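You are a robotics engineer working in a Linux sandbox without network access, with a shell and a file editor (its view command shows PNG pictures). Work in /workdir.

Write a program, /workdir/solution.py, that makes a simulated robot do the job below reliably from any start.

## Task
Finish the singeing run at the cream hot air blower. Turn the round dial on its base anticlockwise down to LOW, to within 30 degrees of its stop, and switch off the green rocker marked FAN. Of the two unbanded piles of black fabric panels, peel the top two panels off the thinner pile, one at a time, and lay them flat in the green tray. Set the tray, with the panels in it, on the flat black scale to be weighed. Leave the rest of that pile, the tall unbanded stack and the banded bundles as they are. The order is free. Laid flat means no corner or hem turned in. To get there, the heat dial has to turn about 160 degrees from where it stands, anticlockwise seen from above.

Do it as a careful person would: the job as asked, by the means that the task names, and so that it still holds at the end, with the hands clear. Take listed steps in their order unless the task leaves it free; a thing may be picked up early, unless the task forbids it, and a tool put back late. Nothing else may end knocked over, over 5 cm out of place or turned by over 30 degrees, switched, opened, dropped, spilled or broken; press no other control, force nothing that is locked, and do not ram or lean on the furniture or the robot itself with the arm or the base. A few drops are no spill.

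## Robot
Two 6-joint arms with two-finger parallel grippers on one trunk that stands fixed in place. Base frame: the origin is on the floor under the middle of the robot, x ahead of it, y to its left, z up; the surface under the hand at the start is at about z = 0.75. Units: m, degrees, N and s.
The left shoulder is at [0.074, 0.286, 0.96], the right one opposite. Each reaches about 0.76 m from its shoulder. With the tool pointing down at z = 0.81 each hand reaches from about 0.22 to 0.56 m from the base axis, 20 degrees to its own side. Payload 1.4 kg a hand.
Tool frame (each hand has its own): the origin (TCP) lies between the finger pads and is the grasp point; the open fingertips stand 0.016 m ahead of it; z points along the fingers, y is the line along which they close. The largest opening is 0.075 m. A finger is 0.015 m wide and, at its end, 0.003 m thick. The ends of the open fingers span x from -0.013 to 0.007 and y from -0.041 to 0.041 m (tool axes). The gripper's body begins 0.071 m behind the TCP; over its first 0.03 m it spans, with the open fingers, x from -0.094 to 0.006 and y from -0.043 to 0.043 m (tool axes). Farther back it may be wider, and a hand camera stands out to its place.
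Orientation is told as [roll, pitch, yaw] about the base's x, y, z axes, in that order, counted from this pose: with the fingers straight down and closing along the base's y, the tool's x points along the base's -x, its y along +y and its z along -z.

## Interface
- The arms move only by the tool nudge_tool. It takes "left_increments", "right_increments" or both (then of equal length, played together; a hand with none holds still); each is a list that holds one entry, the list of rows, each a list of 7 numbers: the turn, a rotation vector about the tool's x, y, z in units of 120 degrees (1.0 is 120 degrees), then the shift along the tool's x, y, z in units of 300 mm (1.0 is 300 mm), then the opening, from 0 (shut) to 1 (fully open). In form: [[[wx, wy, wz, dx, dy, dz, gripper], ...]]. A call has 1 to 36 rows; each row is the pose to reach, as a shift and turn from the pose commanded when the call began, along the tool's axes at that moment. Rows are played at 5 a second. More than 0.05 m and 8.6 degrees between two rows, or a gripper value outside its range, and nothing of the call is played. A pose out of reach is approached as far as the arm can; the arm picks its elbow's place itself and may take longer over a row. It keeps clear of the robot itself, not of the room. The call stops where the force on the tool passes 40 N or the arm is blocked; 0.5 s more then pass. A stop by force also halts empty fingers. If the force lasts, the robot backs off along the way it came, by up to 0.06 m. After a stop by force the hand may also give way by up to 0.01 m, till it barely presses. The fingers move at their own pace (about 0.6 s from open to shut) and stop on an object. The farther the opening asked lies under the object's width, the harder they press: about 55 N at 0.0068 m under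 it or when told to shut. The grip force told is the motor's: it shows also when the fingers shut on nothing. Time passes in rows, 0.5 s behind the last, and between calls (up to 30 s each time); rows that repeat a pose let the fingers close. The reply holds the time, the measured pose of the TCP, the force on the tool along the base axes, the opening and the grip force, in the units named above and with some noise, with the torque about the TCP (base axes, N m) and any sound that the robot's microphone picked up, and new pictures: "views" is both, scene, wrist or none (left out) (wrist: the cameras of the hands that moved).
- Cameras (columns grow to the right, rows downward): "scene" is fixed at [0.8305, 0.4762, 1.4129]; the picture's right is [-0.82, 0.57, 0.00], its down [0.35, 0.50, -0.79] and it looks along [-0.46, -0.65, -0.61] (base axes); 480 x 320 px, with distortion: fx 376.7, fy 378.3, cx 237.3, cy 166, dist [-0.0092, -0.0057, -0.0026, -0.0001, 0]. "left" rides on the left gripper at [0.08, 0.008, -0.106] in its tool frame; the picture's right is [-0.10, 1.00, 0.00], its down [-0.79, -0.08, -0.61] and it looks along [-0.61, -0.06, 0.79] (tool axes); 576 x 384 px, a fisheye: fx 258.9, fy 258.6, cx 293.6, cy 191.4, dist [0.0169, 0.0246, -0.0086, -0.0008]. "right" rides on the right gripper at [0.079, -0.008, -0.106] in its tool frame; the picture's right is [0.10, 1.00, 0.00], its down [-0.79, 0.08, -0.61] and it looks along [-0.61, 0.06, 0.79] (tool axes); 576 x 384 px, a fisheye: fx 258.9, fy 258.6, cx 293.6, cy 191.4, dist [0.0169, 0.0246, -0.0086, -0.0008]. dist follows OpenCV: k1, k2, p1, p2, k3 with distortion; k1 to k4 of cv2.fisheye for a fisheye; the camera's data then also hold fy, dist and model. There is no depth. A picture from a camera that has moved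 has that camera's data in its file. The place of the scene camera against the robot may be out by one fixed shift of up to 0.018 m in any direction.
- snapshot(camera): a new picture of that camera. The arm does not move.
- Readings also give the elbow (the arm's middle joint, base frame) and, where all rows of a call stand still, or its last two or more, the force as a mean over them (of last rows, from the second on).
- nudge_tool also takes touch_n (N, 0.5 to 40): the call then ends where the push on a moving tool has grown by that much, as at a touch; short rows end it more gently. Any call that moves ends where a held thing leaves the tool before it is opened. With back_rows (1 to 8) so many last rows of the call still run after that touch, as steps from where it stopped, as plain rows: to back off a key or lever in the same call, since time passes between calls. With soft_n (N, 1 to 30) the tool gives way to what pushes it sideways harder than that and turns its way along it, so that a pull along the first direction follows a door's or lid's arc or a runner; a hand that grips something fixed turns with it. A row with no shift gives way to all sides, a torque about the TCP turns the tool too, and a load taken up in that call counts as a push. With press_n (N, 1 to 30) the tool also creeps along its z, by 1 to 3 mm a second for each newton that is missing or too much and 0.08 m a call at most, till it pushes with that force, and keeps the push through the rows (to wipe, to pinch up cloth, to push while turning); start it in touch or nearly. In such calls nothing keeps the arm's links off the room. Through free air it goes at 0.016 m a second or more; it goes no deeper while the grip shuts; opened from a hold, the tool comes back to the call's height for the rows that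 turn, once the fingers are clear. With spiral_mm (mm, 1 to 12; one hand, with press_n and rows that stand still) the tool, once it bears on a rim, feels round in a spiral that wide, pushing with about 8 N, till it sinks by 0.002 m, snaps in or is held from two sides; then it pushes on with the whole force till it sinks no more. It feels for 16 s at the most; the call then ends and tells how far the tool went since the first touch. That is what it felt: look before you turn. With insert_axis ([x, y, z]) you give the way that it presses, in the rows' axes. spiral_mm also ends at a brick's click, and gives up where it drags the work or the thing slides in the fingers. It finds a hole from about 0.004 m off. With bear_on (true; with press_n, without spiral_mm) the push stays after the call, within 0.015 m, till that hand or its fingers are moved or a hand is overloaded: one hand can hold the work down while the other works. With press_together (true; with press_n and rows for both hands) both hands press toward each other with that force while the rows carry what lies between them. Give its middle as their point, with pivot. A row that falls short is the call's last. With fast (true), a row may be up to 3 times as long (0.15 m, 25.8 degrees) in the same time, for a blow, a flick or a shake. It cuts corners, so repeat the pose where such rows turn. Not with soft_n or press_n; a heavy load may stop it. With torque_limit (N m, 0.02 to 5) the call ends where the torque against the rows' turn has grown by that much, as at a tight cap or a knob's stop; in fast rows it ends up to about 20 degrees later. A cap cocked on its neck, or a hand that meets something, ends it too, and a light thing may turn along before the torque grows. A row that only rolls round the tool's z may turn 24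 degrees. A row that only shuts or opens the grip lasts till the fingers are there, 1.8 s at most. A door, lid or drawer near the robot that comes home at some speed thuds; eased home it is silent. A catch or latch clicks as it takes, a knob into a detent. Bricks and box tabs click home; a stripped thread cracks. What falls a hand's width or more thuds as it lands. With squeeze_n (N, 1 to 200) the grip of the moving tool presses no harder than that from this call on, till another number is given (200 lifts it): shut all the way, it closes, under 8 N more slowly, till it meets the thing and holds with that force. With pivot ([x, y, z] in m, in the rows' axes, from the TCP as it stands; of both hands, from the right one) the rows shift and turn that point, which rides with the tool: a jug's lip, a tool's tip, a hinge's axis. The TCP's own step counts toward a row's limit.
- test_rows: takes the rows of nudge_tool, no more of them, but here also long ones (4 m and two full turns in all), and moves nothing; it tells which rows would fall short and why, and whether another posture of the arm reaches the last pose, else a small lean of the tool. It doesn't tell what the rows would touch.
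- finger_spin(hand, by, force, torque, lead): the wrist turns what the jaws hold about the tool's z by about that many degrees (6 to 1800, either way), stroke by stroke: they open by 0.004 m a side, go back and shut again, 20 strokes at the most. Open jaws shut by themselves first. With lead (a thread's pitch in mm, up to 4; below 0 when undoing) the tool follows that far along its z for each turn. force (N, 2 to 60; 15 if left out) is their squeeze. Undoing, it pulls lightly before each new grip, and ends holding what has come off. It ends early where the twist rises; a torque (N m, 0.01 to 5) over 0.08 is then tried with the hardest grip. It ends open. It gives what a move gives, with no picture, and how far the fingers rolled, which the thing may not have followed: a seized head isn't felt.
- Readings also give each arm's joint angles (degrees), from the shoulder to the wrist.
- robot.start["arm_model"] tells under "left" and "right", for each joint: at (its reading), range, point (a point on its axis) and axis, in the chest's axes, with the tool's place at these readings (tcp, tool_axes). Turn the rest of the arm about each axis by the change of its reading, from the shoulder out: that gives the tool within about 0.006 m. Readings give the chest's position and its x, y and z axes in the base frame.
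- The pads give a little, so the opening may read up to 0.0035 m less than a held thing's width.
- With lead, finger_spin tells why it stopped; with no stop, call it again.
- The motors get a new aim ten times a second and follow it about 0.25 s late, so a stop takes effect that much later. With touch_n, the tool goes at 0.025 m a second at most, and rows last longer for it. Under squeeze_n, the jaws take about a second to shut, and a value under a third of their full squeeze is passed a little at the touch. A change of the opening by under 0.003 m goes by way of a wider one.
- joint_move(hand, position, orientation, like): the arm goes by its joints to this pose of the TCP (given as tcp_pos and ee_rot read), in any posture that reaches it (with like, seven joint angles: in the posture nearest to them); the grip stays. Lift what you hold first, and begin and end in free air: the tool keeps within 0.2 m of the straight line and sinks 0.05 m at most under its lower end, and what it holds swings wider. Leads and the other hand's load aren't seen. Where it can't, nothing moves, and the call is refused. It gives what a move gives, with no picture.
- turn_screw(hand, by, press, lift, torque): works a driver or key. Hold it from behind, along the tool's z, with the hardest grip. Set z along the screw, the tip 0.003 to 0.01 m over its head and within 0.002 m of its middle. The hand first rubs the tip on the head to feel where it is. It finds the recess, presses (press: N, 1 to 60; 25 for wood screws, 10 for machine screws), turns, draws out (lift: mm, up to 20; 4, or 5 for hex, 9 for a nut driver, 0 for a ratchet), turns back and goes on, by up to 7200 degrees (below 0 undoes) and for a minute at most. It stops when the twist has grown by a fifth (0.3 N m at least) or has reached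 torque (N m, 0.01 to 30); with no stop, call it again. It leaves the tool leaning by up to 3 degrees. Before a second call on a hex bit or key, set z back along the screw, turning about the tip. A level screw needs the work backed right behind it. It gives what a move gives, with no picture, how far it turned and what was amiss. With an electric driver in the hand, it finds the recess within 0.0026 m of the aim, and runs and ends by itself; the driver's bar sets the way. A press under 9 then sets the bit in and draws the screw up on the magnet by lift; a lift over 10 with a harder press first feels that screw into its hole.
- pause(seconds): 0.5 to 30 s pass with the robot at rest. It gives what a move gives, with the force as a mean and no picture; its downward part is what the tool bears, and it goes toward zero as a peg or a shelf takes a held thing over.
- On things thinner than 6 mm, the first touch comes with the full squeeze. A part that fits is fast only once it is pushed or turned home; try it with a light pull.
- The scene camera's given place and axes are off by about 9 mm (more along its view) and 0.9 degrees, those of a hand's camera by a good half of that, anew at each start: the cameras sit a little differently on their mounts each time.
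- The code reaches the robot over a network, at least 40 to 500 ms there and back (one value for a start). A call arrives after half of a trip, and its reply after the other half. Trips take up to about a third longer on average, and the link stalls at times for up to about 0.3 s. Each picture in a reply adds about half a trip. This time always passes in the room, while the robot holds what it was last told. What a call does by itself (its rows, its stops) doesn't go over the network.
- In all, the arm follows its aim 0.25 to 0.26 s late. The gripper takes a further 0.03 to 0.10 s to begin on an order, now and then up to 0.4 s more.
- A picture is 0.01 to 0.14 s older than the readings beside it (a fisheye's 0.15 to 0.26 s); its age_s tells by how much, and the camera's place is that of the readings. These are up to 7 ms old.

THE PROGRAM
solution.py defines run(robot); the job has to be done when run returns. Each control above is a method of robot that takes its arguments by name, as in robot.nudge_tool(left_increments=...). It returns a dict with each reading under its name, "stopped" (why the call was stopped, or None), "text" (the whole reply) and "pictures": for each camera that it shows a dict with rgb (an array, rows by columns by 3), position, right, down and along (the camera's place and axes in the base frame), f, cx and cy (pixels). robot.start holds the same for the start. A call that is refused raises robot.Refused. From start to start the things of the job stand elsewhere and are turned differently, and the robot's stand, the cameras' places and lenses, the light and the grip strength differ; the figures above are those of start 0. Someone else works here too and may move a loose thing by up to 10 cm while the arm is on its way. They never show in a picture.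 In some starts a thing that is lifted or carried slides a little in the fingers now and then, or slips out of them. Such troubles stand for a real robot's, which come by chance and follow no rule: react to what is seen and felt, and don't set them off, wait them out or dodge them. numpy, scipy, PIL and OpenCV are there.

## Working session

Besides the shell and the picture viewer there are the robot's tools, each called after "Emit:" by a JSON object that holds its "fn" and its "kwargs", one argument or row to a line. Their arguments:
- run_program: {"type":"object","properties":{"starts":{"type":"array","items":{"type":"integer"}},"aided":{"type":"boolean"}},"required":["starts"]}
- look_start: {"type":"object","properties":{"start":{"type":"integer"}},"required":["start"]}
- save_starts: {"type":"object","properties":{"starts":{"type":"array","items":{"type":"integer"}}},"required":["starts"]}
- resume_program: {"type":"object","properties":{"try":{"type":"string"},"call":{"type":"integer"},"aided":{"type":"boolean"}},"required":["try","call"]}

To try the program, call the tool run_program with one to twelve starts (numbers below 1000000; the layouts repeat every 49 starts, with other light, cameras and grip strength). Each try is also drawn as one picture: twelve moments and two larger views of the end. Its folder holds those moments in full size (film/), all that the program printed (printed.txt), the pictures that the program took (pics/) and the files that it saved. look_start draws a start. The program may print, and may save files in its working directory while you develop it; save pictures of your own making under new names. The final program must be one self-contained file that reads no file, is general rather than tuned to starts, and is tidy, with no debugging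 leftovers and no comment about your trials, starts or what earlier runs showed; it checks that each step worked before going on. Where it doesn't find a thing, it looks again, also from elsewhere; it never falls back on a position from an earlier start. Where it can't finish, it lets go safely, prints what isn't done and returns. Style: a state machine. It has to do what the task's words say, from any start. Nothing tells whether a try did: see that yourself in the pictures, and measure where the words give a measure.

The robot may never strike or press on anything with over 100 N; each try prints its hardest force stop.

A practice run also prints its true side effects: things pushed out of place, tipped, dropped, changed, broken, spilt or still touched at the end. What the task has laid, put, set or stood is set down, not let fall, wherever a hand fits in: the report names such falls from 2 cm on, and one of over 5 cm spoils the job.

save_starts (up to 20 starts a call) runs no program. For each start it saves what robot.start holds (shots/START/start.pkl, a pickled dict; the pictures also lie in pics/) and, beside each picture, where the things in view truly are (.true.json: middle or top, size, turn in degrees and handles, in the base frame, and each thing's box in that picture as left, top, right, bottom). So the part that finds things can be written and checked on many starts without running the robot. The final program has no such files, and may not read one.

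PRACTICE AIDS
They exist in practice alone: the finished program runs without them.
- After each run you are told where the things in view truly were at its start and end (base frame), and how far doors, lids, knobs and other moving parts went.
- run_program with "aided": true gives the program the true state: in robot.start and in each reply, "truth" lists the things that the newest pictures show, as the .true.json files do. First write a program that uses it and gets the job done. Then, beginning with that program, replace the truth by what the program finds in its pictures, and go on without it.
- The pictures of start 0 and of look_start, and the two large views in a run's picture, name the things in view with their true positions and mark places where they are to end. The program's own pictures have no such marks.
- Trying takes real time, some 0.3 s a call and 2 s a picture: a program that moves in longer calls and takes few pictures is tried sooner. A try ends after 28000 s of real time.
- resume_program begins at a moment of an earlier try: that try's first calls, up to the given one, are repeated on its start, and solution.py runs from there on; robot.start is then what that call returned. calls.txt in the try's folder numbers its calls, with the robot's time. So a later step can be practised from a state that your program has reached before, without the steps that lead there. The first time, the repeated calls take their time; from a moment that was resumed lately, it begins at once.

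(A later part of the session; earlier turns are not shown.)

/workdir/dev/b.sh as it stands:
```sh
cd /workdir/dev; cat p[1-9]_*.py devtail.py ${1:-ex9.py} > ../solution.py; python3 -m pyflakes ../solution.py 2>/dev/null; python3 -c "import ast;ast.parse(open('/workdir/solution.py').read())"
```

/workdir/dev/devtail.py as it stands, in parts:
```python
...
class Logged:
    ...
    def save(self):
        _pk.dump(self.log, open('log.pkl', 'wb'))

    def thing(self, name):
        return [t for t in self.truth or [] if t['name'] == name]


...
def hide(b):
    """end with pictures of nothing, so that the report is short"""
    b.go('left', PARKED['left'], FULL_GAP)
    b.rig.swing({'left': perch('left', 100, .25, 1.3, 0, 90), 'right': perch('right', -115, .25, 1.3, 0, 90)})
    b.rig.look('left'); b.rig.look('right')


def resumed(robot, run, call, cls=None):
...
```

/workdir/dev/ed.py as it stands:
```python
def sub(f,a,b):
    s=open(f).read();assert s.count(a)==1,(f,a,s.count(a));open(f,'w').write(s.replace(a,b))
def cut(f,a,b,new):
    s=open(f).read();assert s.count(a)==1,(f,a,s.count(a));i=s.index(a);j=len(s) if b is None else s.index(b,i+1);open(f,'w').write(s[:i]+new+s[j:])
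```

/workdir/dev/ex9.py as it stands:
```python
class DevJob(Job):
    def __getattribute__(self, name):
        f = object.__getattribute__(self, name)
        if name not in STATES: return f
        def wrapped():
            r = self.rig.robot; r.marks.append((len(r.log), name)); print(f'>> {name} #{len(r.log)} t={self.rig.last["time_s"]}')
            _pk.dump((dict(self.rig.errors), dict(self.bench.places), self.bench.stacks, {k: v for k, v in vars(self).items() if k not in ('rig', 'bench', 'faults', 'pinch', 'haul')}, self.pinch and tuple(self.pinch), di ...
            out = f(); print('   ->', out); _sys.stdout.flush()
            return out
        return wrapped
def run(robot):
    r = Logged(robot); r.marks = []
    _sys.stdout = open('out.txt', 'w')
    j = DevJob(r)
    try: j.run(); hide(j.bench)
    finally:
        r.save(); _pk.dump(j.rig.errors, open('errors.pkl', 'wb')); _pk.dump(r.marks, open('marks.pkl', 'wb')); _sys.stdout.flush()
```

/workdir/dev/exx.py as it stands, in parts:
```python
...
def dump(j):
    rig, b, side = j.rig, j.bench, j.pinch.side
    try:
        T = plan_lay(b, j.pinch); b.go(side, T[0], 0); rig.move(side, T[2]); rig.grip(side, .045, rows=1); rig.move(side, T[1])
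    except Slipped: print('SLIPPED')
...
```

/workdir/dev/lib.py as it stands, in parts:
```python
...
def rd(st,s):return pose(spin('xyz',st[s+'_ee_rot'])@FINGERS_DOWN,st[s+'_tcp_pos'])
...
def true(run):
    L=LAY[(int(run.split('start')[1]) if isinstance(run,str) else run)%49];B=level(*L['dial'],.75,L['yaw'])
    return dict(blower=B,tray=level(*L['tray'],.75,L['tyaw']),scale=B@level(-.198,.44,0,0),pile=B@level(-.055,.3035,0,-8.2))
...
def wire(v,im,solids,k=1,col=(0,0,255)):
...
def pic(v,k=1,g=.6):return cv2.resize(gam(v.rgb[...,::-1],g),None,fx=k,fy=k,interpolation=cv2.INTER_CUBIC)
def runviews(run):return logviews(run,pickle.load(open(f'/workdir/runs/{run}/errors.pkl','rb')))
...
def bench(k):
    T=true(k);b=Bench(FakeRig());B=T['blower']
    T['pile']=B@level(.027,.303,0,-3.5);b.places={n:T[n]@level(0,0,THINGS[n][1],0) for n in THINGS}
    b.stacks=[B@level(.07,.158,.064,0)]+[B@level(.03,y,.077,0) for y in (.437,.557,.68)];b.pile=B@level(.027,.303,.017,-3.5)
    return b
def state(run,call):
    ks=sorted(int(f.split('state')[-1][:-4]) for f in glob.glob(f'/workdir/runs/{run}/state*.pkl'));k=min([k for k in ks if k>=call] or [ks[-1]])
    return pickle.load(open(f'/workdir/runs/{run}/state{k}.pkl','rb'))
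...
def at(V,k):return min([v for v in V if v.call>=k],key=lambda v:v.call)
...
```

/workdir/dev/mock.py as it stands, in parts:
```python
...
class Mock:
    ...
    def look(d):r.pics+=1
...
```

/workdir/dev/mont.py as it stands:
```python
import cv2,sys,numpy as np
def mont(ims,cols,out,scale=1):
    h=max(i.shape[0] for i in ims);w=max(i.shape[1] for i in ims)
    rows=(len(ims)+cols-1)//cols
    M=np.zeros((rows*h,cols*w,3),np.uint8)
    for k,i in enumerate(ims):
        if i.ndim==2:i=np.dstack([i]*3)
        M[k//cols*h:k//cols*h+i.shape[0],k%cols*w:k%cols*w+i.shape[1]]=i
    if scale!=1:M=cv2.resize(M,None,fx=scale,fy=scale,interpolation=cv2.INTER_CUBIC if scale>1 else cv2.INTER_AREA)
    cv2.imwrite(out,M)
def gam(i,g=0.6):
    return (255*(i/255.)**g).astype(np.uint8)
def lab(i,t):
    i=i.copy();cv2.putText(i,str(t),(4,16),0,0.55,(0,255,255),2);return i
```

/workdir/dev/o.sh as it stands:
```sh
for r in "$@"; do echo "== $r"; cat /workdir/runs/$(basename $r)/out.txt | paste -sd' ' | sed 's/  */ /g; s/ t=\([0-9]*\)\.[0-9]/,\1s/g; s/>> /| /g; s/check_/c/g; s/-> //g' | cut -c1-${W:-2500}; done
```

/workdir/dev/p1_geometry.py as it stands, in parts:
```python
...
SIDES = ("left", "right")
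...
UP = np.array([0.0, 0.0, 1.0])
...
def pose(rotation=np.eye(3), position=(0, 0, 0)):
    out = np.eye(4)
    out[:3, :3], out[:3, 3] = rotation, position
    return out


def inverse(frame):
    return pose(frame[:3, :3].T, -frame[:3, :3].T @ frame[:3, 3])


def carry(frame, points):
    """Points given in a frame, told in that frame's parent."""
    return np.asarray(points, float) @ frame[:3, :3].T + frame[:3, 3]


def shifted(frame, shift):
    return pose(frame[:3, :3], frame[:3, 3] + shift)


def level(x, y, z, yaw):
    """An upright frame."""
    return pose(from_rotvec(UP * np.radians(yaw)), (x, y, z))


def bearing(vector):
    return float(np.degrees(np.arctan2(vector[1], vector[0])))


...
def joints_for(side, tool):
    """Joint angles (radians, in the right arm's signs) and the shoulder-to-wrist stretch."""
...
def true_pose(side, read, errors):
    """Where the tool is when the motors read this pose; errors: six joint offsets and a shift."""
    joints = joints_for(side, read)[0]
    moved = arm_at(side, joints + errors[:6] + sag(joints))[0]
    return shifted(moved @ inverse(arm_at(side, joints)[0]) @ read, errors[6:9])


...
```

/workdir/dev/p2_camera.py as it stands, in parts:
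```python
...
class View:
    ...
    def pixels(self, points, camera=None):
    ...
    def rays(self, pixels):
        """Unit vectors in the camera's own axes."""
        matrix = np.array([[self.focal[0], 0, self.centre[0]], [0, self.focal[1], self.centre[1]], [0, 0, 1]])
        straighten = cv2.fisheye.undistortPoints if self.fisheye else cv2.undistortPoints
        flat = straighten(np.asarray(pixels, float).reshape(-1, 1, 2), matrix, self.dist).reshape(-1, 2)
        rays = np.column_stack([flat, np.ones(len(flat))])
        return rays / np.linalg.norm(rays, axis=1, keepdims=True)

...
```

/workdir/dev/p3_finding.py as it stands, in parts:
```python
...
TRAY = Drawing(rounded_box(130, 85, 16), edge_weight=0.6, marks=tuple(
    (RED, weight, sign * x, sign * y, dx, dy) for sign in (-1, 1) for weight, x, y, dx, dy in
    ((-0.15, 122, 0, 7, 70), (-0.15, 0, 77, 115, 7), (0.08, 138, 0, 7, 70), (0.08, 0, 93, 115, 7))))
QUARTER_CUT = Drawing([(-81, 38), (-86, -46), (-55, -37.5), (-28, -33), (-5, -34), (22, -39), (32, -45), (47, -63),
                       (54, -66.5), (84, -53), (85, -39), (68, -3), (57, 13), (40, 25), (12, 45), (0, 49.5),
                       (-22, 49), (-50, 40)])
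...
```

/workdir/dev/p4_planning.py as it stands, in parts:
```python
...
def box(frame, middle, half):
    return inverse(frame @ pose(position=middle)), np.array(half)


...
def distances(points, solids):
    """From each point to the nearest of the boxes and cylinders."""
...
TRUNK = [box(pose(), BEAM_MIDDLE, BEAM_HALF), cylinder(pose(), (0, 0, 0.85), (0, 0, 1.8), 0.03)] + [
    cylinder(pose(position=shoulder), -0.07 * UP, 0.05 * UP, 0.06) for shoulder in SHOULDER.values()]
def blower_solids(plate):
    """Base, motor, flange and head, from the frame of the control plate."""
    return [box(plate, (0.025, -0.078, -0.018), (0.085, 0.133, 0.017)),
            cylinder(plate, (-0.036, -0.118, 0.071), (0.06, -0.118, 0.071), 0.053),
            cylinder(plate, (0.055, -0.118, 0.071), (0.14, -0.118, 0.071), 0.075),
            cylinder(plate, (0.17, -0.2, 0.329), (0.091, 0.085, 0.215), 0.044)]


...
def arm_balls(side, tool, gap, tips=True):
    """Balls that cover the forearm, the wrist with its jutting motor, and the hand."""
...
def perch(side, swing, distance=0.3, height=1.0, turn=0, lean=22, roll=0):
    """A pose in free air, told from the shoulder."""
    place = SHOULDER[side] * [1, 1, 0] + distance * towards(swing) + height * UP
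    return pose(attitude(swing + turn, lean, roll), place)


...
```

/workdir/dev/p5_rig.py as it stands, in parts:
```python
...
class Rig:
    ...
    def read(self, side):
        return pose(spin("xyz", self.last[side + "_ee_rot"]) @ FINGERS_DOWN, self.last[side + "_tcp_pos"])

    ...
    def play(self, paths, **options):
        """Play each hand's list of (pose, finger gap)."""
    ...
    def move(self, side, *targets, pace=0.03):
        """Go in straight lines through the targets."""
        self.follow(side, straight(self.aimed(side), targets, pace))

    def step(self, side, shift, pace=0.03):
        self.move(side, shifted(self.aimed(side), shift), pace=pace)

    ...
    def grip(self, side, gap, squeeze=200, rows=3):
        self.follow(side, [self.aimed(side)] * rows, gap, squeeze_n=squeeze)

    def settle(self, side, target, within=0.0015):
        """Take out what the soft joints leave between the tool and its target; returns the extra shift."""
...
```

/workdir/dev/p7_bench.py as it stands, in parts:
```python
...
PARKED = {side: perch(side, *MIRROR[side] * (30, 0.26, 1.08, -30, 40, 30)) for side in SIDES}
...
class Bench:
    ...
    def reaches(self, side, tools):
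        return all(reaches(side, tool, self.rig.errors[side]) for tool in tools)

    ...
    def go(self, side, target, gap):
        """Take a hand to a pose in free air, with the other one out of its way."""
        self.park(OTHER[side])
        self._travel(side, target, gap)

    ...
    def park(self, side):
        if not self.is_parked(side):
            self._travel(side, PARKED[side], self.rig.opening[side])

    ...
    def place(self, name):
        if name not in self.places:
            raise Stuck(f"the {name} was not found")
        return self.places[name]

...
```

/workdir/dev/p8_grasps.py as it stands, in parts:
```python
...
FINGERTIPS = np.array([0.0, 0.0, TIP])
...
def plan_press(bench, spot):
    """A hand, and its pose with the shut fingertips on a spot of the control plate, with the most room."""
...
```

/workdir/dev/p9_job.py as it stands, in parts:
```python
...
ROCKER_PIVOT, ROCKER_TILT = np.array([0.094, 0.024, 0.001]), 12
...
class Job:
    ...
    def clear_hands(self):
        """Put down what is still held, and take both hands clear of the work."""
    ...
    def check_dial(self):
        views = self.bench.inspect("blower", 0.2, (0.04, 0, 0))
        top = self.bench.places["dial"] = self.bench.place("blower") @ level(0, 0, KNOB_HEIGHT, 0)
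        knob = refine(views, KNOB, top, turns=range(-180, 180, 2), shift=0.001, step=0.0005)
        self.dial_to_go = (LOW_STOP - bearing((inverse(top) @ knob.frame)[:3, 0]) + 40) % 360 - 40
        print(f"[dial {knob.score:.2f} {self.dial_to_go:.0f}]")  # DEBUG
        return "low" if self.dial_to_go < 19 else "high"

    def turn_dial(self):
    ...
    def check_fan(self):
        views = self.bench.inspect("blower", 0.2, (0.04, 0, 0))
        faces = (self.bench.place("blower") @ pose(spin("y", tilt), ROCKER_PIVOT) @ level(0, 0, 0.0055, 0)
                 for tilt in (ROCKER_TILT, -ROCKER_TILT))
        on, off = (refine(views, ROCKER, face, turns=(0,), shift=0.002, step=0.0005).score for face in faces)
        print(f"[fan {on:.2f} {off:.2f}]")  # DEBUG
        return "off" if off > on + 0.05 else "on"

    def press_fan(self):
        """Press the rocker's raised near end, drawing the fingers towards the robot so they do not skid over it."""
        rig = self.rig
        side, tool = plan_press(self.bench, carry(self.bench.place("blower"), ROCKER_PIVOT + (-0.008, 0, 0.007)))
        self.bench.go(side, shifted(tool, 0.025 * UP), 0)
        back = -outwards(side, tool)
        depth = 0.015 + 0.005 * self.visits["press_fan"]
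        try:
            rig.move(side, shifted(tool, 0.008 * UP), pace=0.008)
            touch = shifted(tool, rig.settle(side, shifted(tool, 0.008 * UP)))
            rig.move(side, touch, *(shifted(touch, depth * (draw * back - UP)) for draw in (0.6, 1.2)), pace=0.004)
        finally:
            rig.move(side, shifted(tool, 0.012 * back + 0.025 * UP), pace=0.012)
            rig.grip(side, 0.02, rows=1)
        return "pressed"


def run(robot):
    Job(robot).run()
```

```bash
cd /workdir/dev; cat > t31.py <<'EOF'
from lib import *
for run in sorted(r for a in sys.argv[1:] for r in glob.glob('/workdir/runs/'+a)):
    run=os.path.basename(run);L=pickle.load(open(f'/workdir/runs/{run}/log.pkl','rb'));M=pickle.load(open(f'/workdir/runs/{run}/marks.pkl','rb'));E=pickle.load(open(f'/workdir/runs/{run}/errors.pkl','rb'))
    B=true(run)['blower']@level(0,0,.035,0);S=blower_solids(B)[3:];best={};head=[t['now'] for e in L for t in e[2].get('truth') or [] if t['name']=='blower head']
    for k,(n,kw,r) in enumerate(L):
        st=([n for c,n in M if c<=k] or ['-'])[-1]
        for s in SIDES:
            if s+'_increments' in kw:
                A=arm_balls(s,true_pose(s,rd(r,s),E[s]),r[s+'_finger_gap']);d=distances(A[:,:3],S)-A[:,3];i=d.argmin()
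                if d[i]<.03:best[st]=min(best.get(st,(99,)),(int(d[i]*1000),k,int(i-len(A)),tuple(int(x) for x in carry(inverse(B),A[i,:3])*1000)))
    print(run[4:],head[-1:],best)
print([t for e in L for t in e[2].get('truth') or [] if t['name']=='blower head'][-1],B[:3,3],len(A))
EOF
python3 t31.py '019_start15' '028*'
```

```text
start15 [0.8] {'turn_dial': (23, 171, -1, (-15, 69, 210)), 'press_fan': (15, 197, -41, (96, 90, 152))}
start101 [1.0] {'turn_dial': (26, 171, -1, (-18, 70, 209)), 'press_fan': (24, 221, -1, (-12, 85, 196))}
start103 [0.1] {'press_fan': (24, 235, -41, (46, 80, 154))}
start105 [0.8] {'turn_dial': (25, 189, -1, (-17, 80, 204)), 'press_fan': (21, 219, -1, (45, 142, 217))}
start106 [0.1] {'turn_dial': (23, 233, -1, (-5, 101, 193)), 'press_fan': (10, 248, -41, (76, 84, 160))}
start109 [0.9] {'turn_dial': (28, 174, -1, (-20, 73, 206)), 'press_fan': (16, 218, -1, (51, 139, 219))}
start110 [0.1] {'turn_dial': (28, 180, -1, (-19, 81, 202)), 'press_fan': (21, 213, -1, (41, 141, 217))}
start112 [0.8] {'press_fan': (12, 226, -1, (50, 134, 219))}
start9 [0.1] {'turn_dial': (20, 179, -1, (-8, 88, 198)), 'press_fan': (25, 210, -1, (-16, 58, 207))}
{'name': 'blower head', 'centre': [0.719, -0.324, 1.063], 'handles': [[0.76, -0.418, 1.102]], 'moves': 'turns', 'axis': [-0.92, -0.38, 0.0], 'pivot': [0.743, -0.444, 1.074], 'now': 0.1, 'shut_open': [-12.0, 20.0]} [ 0.568 -0.24   0.785] 41
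```

```bash
cd /workdir/dev; cat > t32.py <<'EOF'
from lib import *
ims=[];keep=[]
for run in ['028_start112','028_start106','019_start15','019_start30']:
    V=runviews(run);B=true(run)['blower']@level(0,0,.035,0);P=carry(B,(0.091,0.085,0.215))
    for v in V[:-2]:
        u=v.pixels(P).astype(int);d=np.linalg.norm(P-v.camera[:3,3])
        if 30<u[0]<546 and 25<u[1]<360 and v.clear[u[1],u[0]] and v.clear[max(0,u[1]-25):u[1]+25,u[0]-25:u[0]+25].mean()>.8:
            c=carry(inverse(B),v.camera[:3,3]);dirn=(c-(0.091,0.085,0.215))/d
            keep.append((d,run,v,B,u,dirn))
keep.sort(key=lambda k:k[0]);sel=[]
for k in keep:
    if all(k[5]@j[5]<.95 for j in sel):sel.append(k)
pickle.dump([(k[1],k[2].call) for k in sel],open('cache/headviews.pkl','wb'))
for d,run,v,B,u,dirn in sel[:8]:
    im=wire(v,pic(v,3,.8),blower_solids(B)[3:],3);im=cv2.copyMakeBorder(im,200,200,200,200,0)[u[1]*3+40:u[1]*3+360,u[0]*3+40:u[0]*3+360].copy()
    ims.append(lab(im,f'{run[-3:]} {v.call} {dirn.round(1)}'))
mont(ims,4,'/workdir/view/a.png',1);print(len(keep),len(sel))
EOF
python3 t32.py
```

```text
26 6
```

View /workdir/view/a.png

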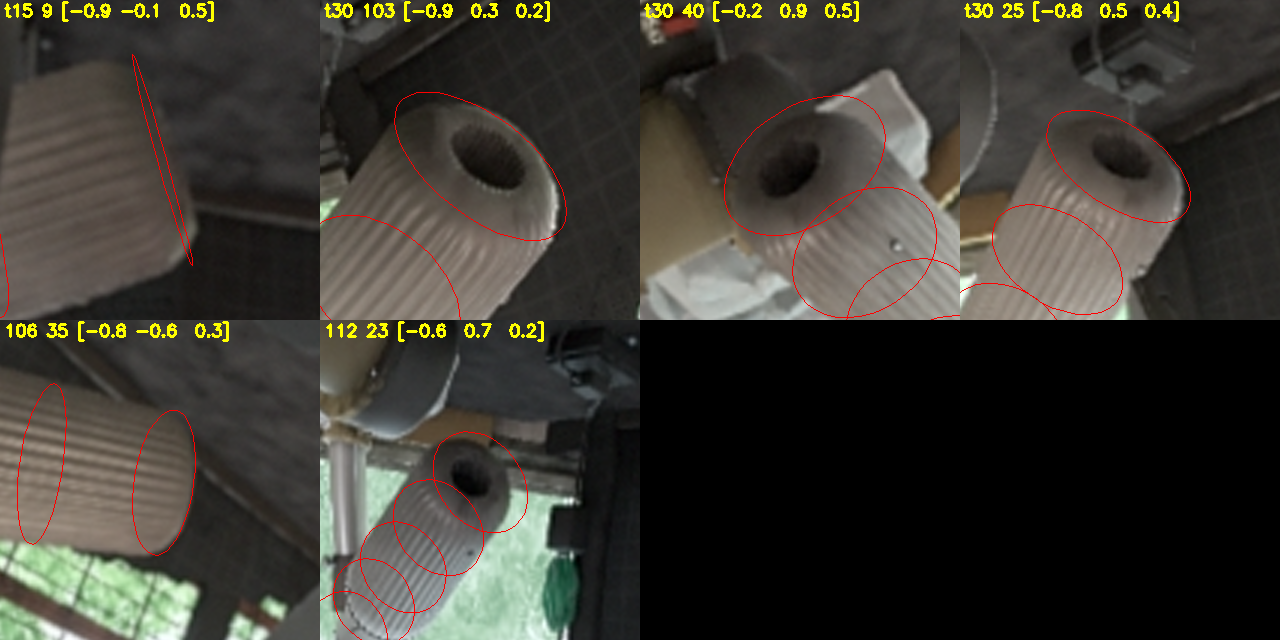

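```bash
cd /workdir/dev; cat > /tmp/e.py <<'EOF'
import sys; sys.path.insert(0,'/workdir/dev')
from ed import *
cut('p9_job.py','''    def press_fan''','''

def run(robot)''','''    def press_fan(self):
        """Press the rocker's raised end harder step by step, keeping the fingertips on it, till it clicks."""
        rig = self.rig
        spot = carry(self.bench.place("blower"), ROCKER_PIVOT + (-0.007, 0, 0.007))
        side, tool = plan_press(self.bench, spot)
        above, near = shifted(tool, 0.025 * UP), shifted(tool, 0.008 * UP)
        self.bench.go(side, above, 0)
        try:
            rig.move(side, near, pace=0.008)
            rig.settle(side, near)
            for _ in range(10):
                miss = spot - carry(rig.tool(side), FINGERTIPS)
                print((-miss * 1000).round().astype(int), round(rig.last[side + "_force"][2]))  # DEBUG
                if miss[2] > 0.01 or rig.last.get("heard") == "click":
                    break
                rig.step(side, miss * [1, 1, 0] - 0.006 * UP, pace=0.003)
        finally:
            rig.move(side, above, pace=0.012)
            rig.grip(side, 0.02, rows=1)
        return "pressed"
''')
EOF
python3 /tmp/e.py; python3 - <<'EOF'
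import pickle
L=pickle.load(open('/workdir/runs/028_start112/log.pkl','rb'))
print([k for k,e in enumerate(L) if any(t['name']=='blower head' for t in e[2].get('truth') or [])])
print(L[229][2].keys(), repr(L[229][2]['heard']), L[229][2]['text'][-200:])
EOF
(cat ex9.py; cat <<'EOF'
def run(robot):
    r, j = resumed(robot, '028_start112', 184, DevJob); rig = j.rig; look = rig.look; play = rig.play; seen = [None]
    def look2(s):
        v = look(s); r.snapshot(camera='scene'); return v
    def play2(*a, **k):
        play(*a, **k); h = [t['now'] for t in r.thing('blower head')]
        if h != seen[0]: print('HEAD', len(r.log) - 1, h); seen[0] = h
    rig.look, rig.play = look2, play2
    try:
        j.check_dial(); j.turn_dial(); j.check_dial(); j.check_fan(); j.press_fan(); j.check_fan(); j.clear_hands(); rig.look = look; hide(j.bench)
    finally: r.save(); _pk.dump(r.marks, open('marks.pkl', 'wb'))
EOF
) > exx.py; bash b.sh exx.py
```

```text
[6, 7, 8, 9, 10, 16, 17, 18, 19, 20, 21, 22, 23, 24, 25, 26, 27, 28, 29, 30, 81, 91, 117, 127, 131, 178, 185, 235, 236]
dict_keys(['stopped', 'text', 'time_s', 'left_tcp_pos', 'left_ee_rot', 'left_force', 'left_ft_torque', 'left_finger_gap', 'left_grasp_force', 'left_joint angles', 'left_elbow', 'right_tcp_pos', 'right_ee_rot', 'right_force', 'right_ft_torque', 'right_finger_gap', 'right_grasp_force', 'right_joint angles', 'right_elbow', "right joints allow a turn about the tool's z of", 'chest position', 'chest axes', 'heard', 'truth', 'pictures']) 'click' 72]
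right joints allow a turn about the tool's z of: [160.0, -80.0]
chest position: [-0.0001, 0.0001, 0.9599]
chest axes: [[1.0, 0.0, 0.0001], [0.0, 1.0, -0.0001], [-0.0001, 0.0001, 1.0]]
heard: click
```

```bash
cd /workdir/dev; python3 - <<'EOF'
s=open('exx.py').read()
s=s.replace("camera='scene'","camera='left'").replace("    rig.look, rig.play = look2, play2\n","    rig.look, rig.play = look2, play2; PARKED['left'] = perch('left', -5, .36, 1.2, -50, 88, 0); j.bench.park('left'); r.snapshot(camera='left'); j.bench.go('right', perch('right', 0), .075)\n")
open('exx.py','w').write(s)
from lib import *
T=perch('left', -5, .36, 1.2, -50, 88, 0);print(np.degrees(joints_for('left',T)[0]),reaches('left',T,np.zeros(15)))
EOF
bash b.sh exx.py
```

```text
[ 21.395 -12.69  106.613   4.521 166.252   8.206] False
```

Emit:
{"fn": "resume_program", "kwargs": {
  "try": "028_start112",
  "call": 184,
  "aided": true
}}

```text
start 112: the program ran to its end; ended at 434 s after 69 calls; force stops 0; side effects: none; picture: runs/029_start112/film.png
truly, at the start (base frame, m): heat dial middle [0.568, -0.29, 0.797], turned to 60.0 degrees (shut -110.0, open 110.0); black quarter panel middle [0.599, 0.002, 0.767], its own corners [[0.519, 0.055, 0.767], [0.507, -0.028, 0.767], [0.678, -0.049, 0.767], [0.659, 0.016, 0.767]], 100% lying open; done tray top [0.374, -0.253, 0.754], turned -94.0 degrees; black quarter panel middle [0.602, 0.001, 0.765], its own corners [[0.518, 0.046, 0.765], [0.514, -0.038, 0.765], [0.687, -0.042, 0.765], [0.661, 0.021, 0.765]], 100% lying open; green tray middle [0.374, -0.253, 0.785], turned -94.0 degrees; kitchen scale pan top [0.388, 0.15, 0.768], turned -90.0 degrees; fan switch middle [0.662, -0.266, 0.788], turned to 12.0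 degrees (shut -12.0, open 12.0); kitchen scale middle [0.37, 0.15, 0.759], turned -90.0 degrees; kitchen scale tare button middle [0.284, 0.095, 0.769], slid to -0.0 (shut 0.0, open 0.002); white rubber band middle [0.555, 0.273, 0.786]; banded black panel middle [0.599, 0.267, 0.821], its own corners [[0.513, 0.306, 0.821], [0.52, 0.222, 0.824], [0.686, 0.231, 0.821], [0.656, 0.292, 0.821]], 100% lying open; banded black panel middle [0.6, 0.265, 0.819], its own corners [[0.513, 0.305, 0.819], [0.514, 0.221, 0.819], [0.687, 0.227, 0.819], [0.657, 0.288, 0.819]], 100% lying open; banded black panel middle [0.6, 0.265, 0.817], its own corners [[0.512, 0.304, 0.817], [0.514, 0.22, 0.817], [0.687, 0.227, 0.817], [0.657, 0.288, 0.817]], 100% lying open; banded black panel middle [0.6, 0.264, 0.816], its own corners [[0.513, 0.304, 0.815], [0.514, 0.22, 0.815], [0.687, 0.226, 0.815], [0.657, 0.287, 0.815]], 100% lying open; banded black panel middle [0.6, 0.264, 0.814], its own corners [[0.513, 0.305, 0.813], [0.513, 0.221, 0.813], [0.686, 0.226, 0.814], [0.657, 0.288, 0.814]], 100% lying open; banded black panel middle [0.6, 0.265, 0.812], its own corners [[0.513, 0.304, 0.812], [0.514, 0.22, 0.812], [0.687, 0.228, 0.812], [0.657, 0.289, 0.812]], 100% lying open
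truly, at the end (base frame, m): heat dial middle [0.568, -0.29, 0.797], turned to -102.9 degrees (shut -110.0, open 110.0); black quarter panel middle [0.403, 0.146, 0.773], its own corners [[0.435, 0.235, 0.773], [0.352, 0.227, 0.773], [0.371, 0.057, 0.773], [0.431, 0.091, 0.773]], 100% lying open; done tray top [0.399, 0.148, 0.772], turned -90.0 degrees; black quarter panel middle [0.4, 0.14, 0.776], its own corners [[0.426, 0.23, 0.776], [0.343, 0.216, 0.773], [0.377, 0.049, 0.775], [0.432, 0.088, 0.775]], 100% lying open; green tray middle [0.399, 0.148, 0.803], turned -90.0 degrees; kitchen scale pan top [0.388, 0.15, 0.768], turned -90.0 degrees; fan switch middle [0.661, -0.266, 0.788], turned to -12.0 degrees (shut -12.0, open 12.0)
truly, parts that move: heat dial turns from -110 (shut) to 110 (open) degrees: 60 at the start, -102.9 to 60 on the way, -102.9 at the end; fan switch turns from -12 (shut) to 12 (open) degrees: 12 at the start, -12 to 12 on the way, -12 at the end; kitchen scale tare button slides from 0 (shut) to 2 (open) mm: -0 at the start, -0 to -0 on the way, -0 at the end; blower head turns from -12 (shut) to 20 (open) degrees: 0.1 at the start, 0.1 to 1 on the way, 1 at the end; heater switch turns from -12 (shut) to 12 (open) degrees: -12 at the start, -12 to -12 on the way, -12 at the end
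```

```bash
cd /workdir/dev; bash o.sh /workdir/runs/029*
```

```text
== /workdir/runs/029_start112
HEAD 1 [] HEAD 3 [0.1] | cdial #4,320s HEAD 4 [] [dial 0.37 170] high | turn_dial #8,325s turned | cdial #37,376s [dial 0.39 4] low | cfan #41,381s [fan 0.80 0.66] on | press_fan #45,386s [1 1 9] 1 [2 1 7] 2 [0 0 0] 1 [ 2 0 -3] 3 [ 4 0 -3] 3 [ 5 1 -4] 4 [ 5 0 -4] 4 [ 4 0 -5] 4 [ 4 0 -5] 5 # 56 {'heard': 'click'} [ 1 0 -8] 6 pressed | cfan #59,411s [fan 0.42 0.82] off HEAD 63 [1.0] HEAD 65 []
```

```bash
cd /workdir/dev; python3 - <<'EOF'
from lib import *
run='029_start112';V=runviews(run);B=true(run)['blower']@level(0,0,.035,0);P=carry(B,(0.091,0.085,0.215));ims=[]
E=pickle.load(open(f'/workdir/runs/{run}/errors.pkl','rb'))
for v in [v for v in V[:-2] if v.side=='left']:
    u=v.pixels(P).astype(int);im=wire(v,pic(v,3,.8),blower_solids(B)[3:],3)
    for b in arm_balls('right',true_pose('right',rd(v.state,'right'),E['right']),.075)[-11:]:
        cv2.circle(im,tuple(np.int32(v.pixels(b[:3])*3)),int(3*259*b[3]/np.linalg.norm(b[:3]-v.camera[:3,3])),(0,255,0))
    im=cv2.copyMakeBorder(im,200,200,200,200,0)[u[1]*3+60:u[1]*3+320,u[0]*3+70:u[0]*3+326].copy();ims.append(lab(im,f'{v.call}'))
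mont(ims,5,'/workdir/view/a.png',1)
EOF
python3 calls.py 029_start112 r 4 63 | awk '{print $1,$3,$9,$10,$11,$12}' | paste -sd';' | cut -c1-1700
```

```text
4 n14 s-24.7 [-3 1 0];8 n19 l45 s0.4 [ 0;9 n1 s0.4 [1 0 2];10 n3 s-0.2 [-6 -2 2];11 n1 s0.5 [-6 0 1];12 n1 s0.5 [1 1 0];13 n1 l46 s0.3 [4 1;14 n1 s0.2 [1 1 2];15 n3 s0.2 [-4 0 2];16 n7 s0.0 [3 1 2];17 n1 l45 s0.0 [3 1;18 n6 s0.4 [-1 -1 2];19 n1 s0.4 [-5 -2 1];20 n3 s0.7 [-1 0 3];21 n7 s-0.0 [4 1 0];22 n1 s0.2 [1 0 2];23 n6 s0.5 [-7 -2 2];24 n3 s0.7 [0 0 2];25 n7 s0.0 [2 1 2];26 n1 l45 s0.3 [1 1;27 n6 s0.4 [-6 -2 0];28 n3 s0.8 [-1 0 1];29 n7 s0.1 [2 2 2];30 n1 s0.2 [5 1 0];31 n6 s0.3 [-4 -2 2];32 n3 s0.4 [-4 0 2];33 n7 s0.0 [1 0 0];34 n1 s0.0 [3 0 1];35 n1 s0.0 [2 0 0];36 n2 s-0.1 [ 7 -1;37 n15 s-25.5 [-5 -2 0];41 n3 s-25.3 [-8 -1 -1];45 n30 s47.5 [-9 -1 3];46 n3 s47.8 [-2 0 3];47 n1 s47.8 [0 0 1];48 n3 s48.3 [0 0 2];49 n3 s48.4 [0 0 1];50 n3 s48.8 [-4 0 3];51 n3 l11 s49.7 [0 1;52 n3 s50.9 [-2 0 4];53 n3 s52.3 [1 0 4];54 n3 s53.4 [2 1 4];55 n3 l9 s54.6 [1 0;56 n3 l8 s55.0 [-1 0;57 n7 s47.0 [-1 -1 -2];58 n1 s47.0 [-1 0 -2];59 n30 s-25.0 [-5 -1 1]
```

View /workdir/view/a.png

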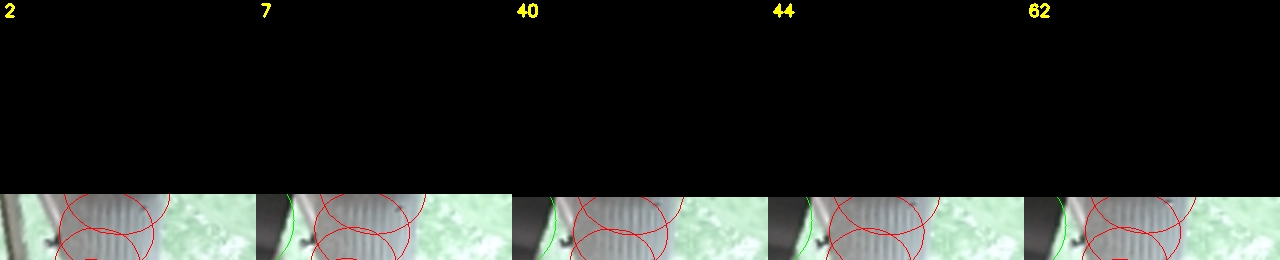

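```bash
cd /workdir/dev; python3 - <<'EOF'
import pickle,glob
for run in sorted(glob.glob('/workdir/runs/028*')+glob.glob('/workdir/runs/019*')+glob.glob('/workdir/runs/016*')):
    L=pickle.load(open(f'{run}/log.pkl','rb'));M=pickle.load(open(f'{run}/marks.pkl','rb'));c=[c for c,n in M if n=='turn_dial']
    if c:print(run[-8:],c[0],[(k,t['now']) for k,e in enumerate(L) for t in e[2].get('truth') or [] if t['name']=='blower head' and k>=c[0]][:6])
EOF
```

```text
_start27 205 []
_start32 179 []
_start15 158 [(206, 0.8), (207, 0.8)]
_start30 464 []
9_start9 215 []
start101 168 [(237, 1.0), (238, 1.0)]
start103 168 []
start105 184 [(228, 0.8), (229, 0.8)]
start106 195 []
start109 171 [(233, 0.9), (234, 0.9)]
start110 174 []
start112 189 [(235, 0.8), (236, 0.8)]
8_start9 171 []
```

```bash
cd /workdir/dev; python3 - <<'EOF'
from lib import *
S=collections.defaultdict(list)
for run in sorted(glob.glob('/workdir/runs/028*')+glob.glob('/workdir/runs/01[013-69]*')):
    try:L=pickle.load(open(f'{run}/log.pkl','rb'))
    except Exception:continue
    B=inverse(true(os.path.basename(run))['blower']);seen=set()
    for k,e in enumerate(L):
        for t in e[2].get('truth') or []:
            if 'centre' in t and t['name'] not in('green tray','black quarter panel'):
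                p=carry(B,t['centre'])[:2]
                for c in S[t['name']]:
                    if np.linalg.norm(c[0]-p)<.012:c[1].add(run[-12:].replace('_start','/').lstrip('s/'));break
                else:S[t['name']].append((p,{run[-12:].replace('_start','/').lstrip('s/')}))
for n,cs in S.items():print(n,[((c[0]*1000).round().tolist(),len(c[1]) if len(c[1])>2 else c[1]) for c in cs][:7])
EOF
```

```text
heat dial [([0.0, 0.0], 28)]
fan switch [([94.0, 24.0], 28)]
kitchen scale tare button [([-284.0, 385.0], 25), ([-284.0, 426.0], {'015/9'}), ([-281.0, 462.0], {'015/9'}), ([-272.0, 591.0], {'015/9'}), ([-271.0, 608.0], {'015/9'})]
kitchen scale [([-198.0, 440.0], 28), ([-194.0, 476.0], {'015/9'}), ([-191.0, 511.0], {'015/9'}), ([-182.0, 640.0], {'015/9'}), ([-182.0, 656.0], {'015/9'})]
bag of panels [([-162.0, -539.0], 19), ([98.0, -387.0], 3), ([73.0, -511.0], {'011/15'}), ([-37.0, -584.0], {'028/106', '011/15'}), ([-133.0, -676.0], {'011/15'}), ([256.0, -338.0], {'011/15'}), ([262.0, -467.0], {'011/15'})]
empty plastic bag [([-353.0, -460.0], 5)]
blower head [([151.0, -84.0], 27)]
hot air blower [([65.0, -78.0], 28)]
banded black bundle [([32.0, 437.0], 27), ([31.0, 677.0], 18), ([49.0, 452.0], {'019/30', '019/9'}), ([45.0, 440.0], {'019/9'})]
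banded black panel [([31.0, 557.0], 27)]
white rubber band [([-13.0, 563.0], 26)]
black collar panel [([77.0, 157.0], 26), ([92.0, 164.0], {'019/30'})]
plastic template [([-203.0, 898.0], 22)]
taped steel rod [([-31.0, 872.0], 14)]
rubber band [([-56.0, -467.0], 6)]
heater switch [([93.0, -21.0], 17)]
black wooden stick [([32.0, 899.0], {'016/30'})]
press stroke dial [([-311.0, 1194.0], {'016/30'})]
press speed dial [([-355.0, 1219.0], {'016/30'})]
```

```bash
cd /workdir/dev; cat > t33.py <<'EOF'
from lib import *
for run in sorted(r for a in sys.argv[1:] for r in glob.glob('/workdir/runs/'+a)):
    L=pickle.load(open(f'{run}/log.pkl','rb'));M=pickle.load(open(f'{run}/marks.pkl','rb'));E=pickle.load(open(f'{run}/errors.pkl','rb'));o=[]
    for (c,n),(c2,_) in zip(M,M[1:]):
        if n!='lay':continue
        s=[s for s in SIDES if L[c-1][2][s+'_finger_gap']<.02]
        if not s:continue
        s=s[0];z=[]
        for k in range(c-2,c2):
            r=L[k][2]
            if r.get(s+'_finger_gap',1)>.02:continue
            tip=carry(true_pose(s,rd(r,s),E[s]),FINGERTIPS);P=[t for t in r.get('truth') or [] if t['name']=='black quarter panel' and np.linalg.norm(t['centre']-tip)<.08]
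            if P:z.append(int(round(1000*(max(t['top_z'] for t in P)-tip[2]))))
        o.append(' '.join(map(str,z)))
    print(run[-12:],' | '.join(o))
EOF
python3 t33.py '01[569]*' '028*'; python3 calls.py 028_start103 r 129 142 t | cut -c1-130
```

```text
Traceback (most recent call last):
  File "/workdir/dev/t33.py", line 6, in <module>
    s=[s for s in SIDES if L[c-1][2][s+'_finger_gap']<.02]
                           ~~~~~~~~~^^^^^^^^^^^^^^^^^
KeyError: 'left_finger_gap'
```

```bash
cd /workdir/dev; sed -i "s/L\[c-1\]\[2\]\[s+'_finger_gap'\]/L[c-1][2].get(s+'_finger_gap',1)/" t33.py; python3 t33.py '01[569]*' '028*'; python3 calls.py 028_start103 l 129 146 t | cut -c1-130;  python3 calls.py 028_start106 l 157 166 t | cut -c1-130
```

```text
s/015_start2 26 22 26 26 26 26 26 | 14 14 16 15 24 25 29
s/015_start9 12 12 7 7 12 12 12
/016_start27 28 25 23 23 23 43 43 44 | 24 20 18 18 18 35 35 37
/016_start30 
/016_start32 25 23 18 18 17 23 23 23 24 | 26 24 35 35 34 20 20 20 21 20 20 21
/019_start15 29 28 30 30 30 29 29 33 | 14 13 14 15 13 14 13 15
/019_start30 17 15 17 18 18 16 17 17
s/019_start9 22 23 24 24 24 24 25 28 | 17 15 12 12 12 12 12 13
028_start101 14 12 9 10 9 8 8 9 | 13 11 11 12 12 9 10 9 9 9 10
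028_start103 21 20 27 27 27 27 26 28 27 | 23 21 27 27 28 28 28 28 28 28 28 28
028_start105 15 15 29 29 29 15 14 13 | 14 13 18 18 18 10 9 10 10 10
028_start106 26 22 24 24 24 24 25 | 22 18 22 22 22 22 23
028_start109 25 23 22 22 22 29 29 29 29 30 29 | 22 20 19 19 19 23 24 27
028_start110 14 12 11 11 11 19 18 19 18 19 | 12 11 11 11 11 18 18 19
028_start112 26 20 37 37 38 21 20 26 | 18 13 14 14 14 12 10 10 10 12
s/028_start9 14 14 10 10 10 17 17 17 17 18 20 | 13 12 10 10 10 15 16 18
129 299s n3 [328.4 -27.7 773.2] l5 s0.4 [0 0 1] g2.5/53 [0.413, -0.033, 0.786] y89.0 t1 [0.75, 0.823][0.438, 0.2, 0.768]  
132 304s n6 [322.2 -21.2 816.6] l4 s-1.8 [-1  0 -4] g2.5/53 [0.406, -0.027, 0.826] y89.0 t2 [0.785, 0.867][0.438, 0.2, 0.768]  
135 307s n1 [329.3 -30.9 831.1] l5 s-0.8 [-5  6 -2] g2.5/53 [0.414, -0.037, 0.843] y89.0 t0 [0.806, 0.879][0.438, 0.2, 0.768]  
136 309s n1 [329.4 -29.8 827.2] l5 s-0.7 [ 1 -1  0] g2.5/53 [0.413, -0.036, 0.838] y89.0 t0 [0.802, 0.874][0.438, 0.2, 0.768]  
137 310s n1 [328.5 -29.1 822.9] l5 s-0.7 [0 0 0] g2.5/53 [0.412, -0.035, 0.834] y89.0 t0 [0.798, 0.87][0.438, 0.2, 0.768]  
138 312s n4 [360.2   3.2 816.9] l5 s-1.0 [ 2 -3 -2] g2.5/53 [0.443, -0.002, 0.828] y91.0 t1 [0.79, 0.865][0.438, 0.2, 0.768]  
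141 316s n5 [358.9  54.2 812. ] l4 s-1.5 [ 6 -5 -2] g2.5/53 [0.441, 0.05, 0.815] y91.0 t2 [0.775, 0.855][0.438, 0.2, 0.768]  
144 320s n1 [358.   55.4 822.5] l4 s-1.8 [-2  1 -5] g2.5/53 [0.44, 0.051, 0.825] y91.0 t2 [0.784, 0.866][0.438, 0.2, 0.768]  
145 322s n5 [359.7 101.  828.8] l4 s-1.4 [ 4 -4 -3] g2.5/53 [0.442, 0.096, 0.833] y91.0 t2 [0.793, 0.872][0.438, 0.2, 0.768]  
157 260s n3 [358.7   9.7 776.4] l5 s-0.5 [1 0 3] g2.7/52 [0.363, 0.093, 0.785] y-3.0 t0 [0.75, 0.82][0.388, 0.3, 0.768]  
160 263s n6 [356.5  10.6 821.7] l4 s0.2 [ 0  1 -4] g2.7/52 [0.362, 0.095, 0.829] y-3.0 t1 [0.792, 0.866][0.388, 0.3, 0.768]  
163 269s n18 [306.9 123.7 827.5] l5 s-2.2 [ 4 -5 -3] g2.7/52 [0.39, 0.126, 0.828] y-89.0 t2 [0.787, 0.869][0.388, 0.3, 0.768]  
```

```bash
cd /workdir/dev; cat > t34.py <<'EOF'
from lib import *
V=runviews('019_start30');ims=[]
for k in (63,66,395):
    v=at(V,k);P=np.array((.16,.42,.868));u=v.pixels(P).astype(int);K=4
    im=pic(v,K,.55)
    for z in np.arange(.83,.901,.01):cv2.circle(im,tuple(np.int32(v.pixels((.16,.42,z))*K+K/2)),2,(0,0,255) if round(z*100)%5 else (0,255,255),-1)
    im=cv2.copyMakeBorder(im,400,400,400,400,0)[u[1]*K+190:u[1]*K+610,u[0]*K+187:u[0]*K+613].copy();ims.append(lab(im,f'{k}'));print(k,u,v.camera[:3,3])
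mont(ims,3,'/workdir/view/a.png',1)
EOF
python3 t34.py
```

```text
63 [151 146] [0.057 0.575 1.098]
66 [ 37 133] [0.018 0.539 1.113]
395 [253 136] [0.135 0.559 1.061]
```

View /workdir/view/a.png

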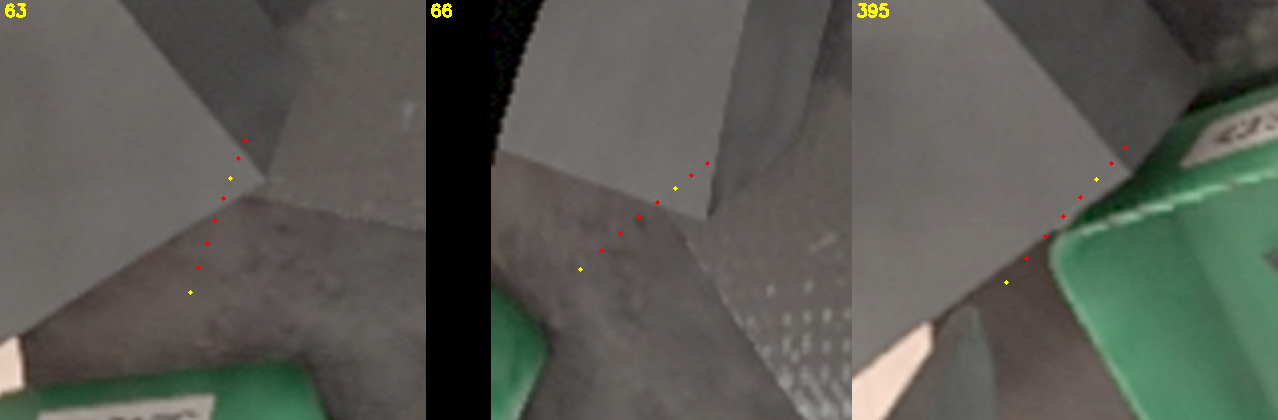

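```bash
cd /workdir/dev; python3 - <<'EOF'
from lib import *
V=runviews('019_start30');U={63:(151,146),66:(37,133),395:(253,136)}
def px(k,x,y):return np.array([(U[k][0]*4+187-400+x-2)/4,(U[k][1]*4+190-400+y-2)/4])
def tri(obs):
    A=0;b=0
    for k,p in obs.items():
        v=at(V,k);d=v.rays(px(k,*p))[0]@v.camera[:3,:3].T;M=np.eye(3)-np.outer(d,d);A=A+M;b=b+M@v.camera[:3,3]
    X=np.linalg.solve(A,b);return X.round(4),[(at(V,k).pixels(X)-px(k,*p)).round(1) for k,p in obs.items()]
print(tri({63:(266,182),66:(282,219),395:(281,175)}))
X=tri({63:(266,182),66:(282,219),395:(281,175)})[0]
for k,p in {63:(305,55),66:(374,125),395:(347,78)}.items():
    zs=np.arange(.74,.9,.001);e=[np.linalg.norm(at(V,k).pixels((X[0],X[1],z))-px(k,*p)) for z in zs];print(k,zs[np.argmin(e)],min(e))
ims=[lab(wire(at(V,k),pic(at(V,k),1,.55),TRUNK[:1]),str(k)) for k in (63,66,395,392)]
mont(ims,2,'/workdir/view/a.png',1)
EOF
```

```text
(array([0.163, 0.433, 0.856]), [array([ 0.3, -1. ]), array([-1.1,  0.7]), array([-0. , -0.3])])
63 0.784 1.3650734732698178
66 0.78 2.5961206299139237
395 0.794 3.025271544304995
```

View /workdir/view/a.png

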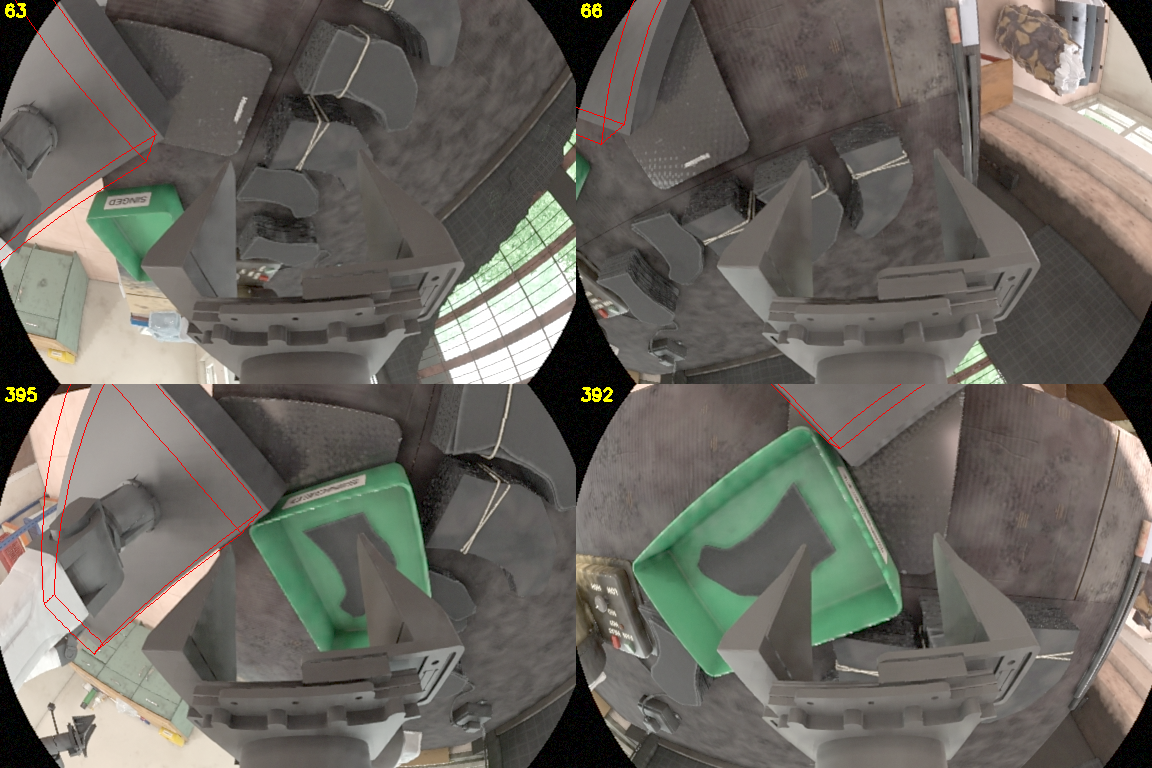

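```bash
cd /workdir/dev; python3 - <<'EOF'
from lib import *
st=state('019_start30',89);P,S=st[1],st[2];sc=P['scale']
print([np.r_[carry(inverse(sc),s[:3,3]),bearing((inverse(sc)@s)[:3,0])].round(3) for s in S],sc[:3,3])
L=pickle.load(open('/workdir/runs/019_start30/log.pkl','rb'))
for n in('banded black bundle','kitchen scale pan','kitchen scale','green tray','done tray'):print([t for e in L for t in e[2].get('truth') or [] if t['name']==n][0])
beam=[box(pose(),(0.04,0,0.82),(0.122,0.432,0.036))]
from scipy.spatial import cKDTree
B=np.vstack([carry(s,QUARTER_CUT.rim[::4]) for s in S]);res=[]
for yaw in range(0,180,5):
  for x in np.arange(-.06,.12,.005):
    for y in np.arange(-.12,.14,.005):
        F=sc@level(x,y,.05,yaw)
        if distances(carry(F,TRAY.rim[::3]),beam).min()<.003:continue
        l=np.abs(carry(inverse(F),B)[:,:2])-(.114,.069);d=(np.linalg.norm(np.maximum(l,0),axis=1)+np.minimum(l.max(1),0)).min()-.016
        res.append((min(.11-abs(x),.085-abs(y)),d,x,y,yaw))
res=np.array(res)
for push in(.003,-.01,-.02,-.03,-.04):
    r=res[res[:,1]>push];print(push,r[r[:,0].argmax()])
EOF
```

```text
[array([0.227, 0.003, 0.062, 4.5  ]), array([0.226, 0.241, 0.052, 3.5  ]), array([0.227, 0.124, 0.056, 4.5  ]), array([ 0.272, -0.285,  0.046, -0.5  ])] [0.153 0.44  0.767]
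{'name': 'banded black bundle', 'centre': [0.32, 0.599, 0.788], 'size': [0.11, 0.173, 0.077], 'yaw': -45.0, 'tilt': 0, 'foot_top_z': [0.75, 0.827]}
{'name': 'kitchen scale pan', 'top': [0.168, 0.451, 0.768], 'size': [0.146, 0.14], 'yaw': -45.0}
{'name': 'kitchen scale', 'centre': [0.156, 0.438, 0.759], 'size': [0.17, 0.22, 0.018], 'yaw': -45.0, 'tilt': 0, 'foot_top_z': [0.75, 0.768]}
{'name': 'green tray', 'centre': [0.378, 0.194, 0.785], 'size': [0.26, 0.17, 0.07], 'yaw': -24.0, 'tilt': 0, 'foot_top_z': [0.75, 0.82]}
{'name': 'done tray', 'top': [0.378, 0.194, 0.754], 'size': [0.254, 0.164], 'yaw': -24.0}
0.003 [-0.035  0.004  0.03  -0.12  40.   ]
-0.01 [ -0.02   -0.01    0.03    0.105 125.   ]
-0.02 [ -0.     -0.014   0.03    0.085 135.   ]
-0.03 [  0.01   -0.028   0.04    0.075 135.   ]
-0.04 [  0.035  -0.038   0.075   0.05  105.   ]
```

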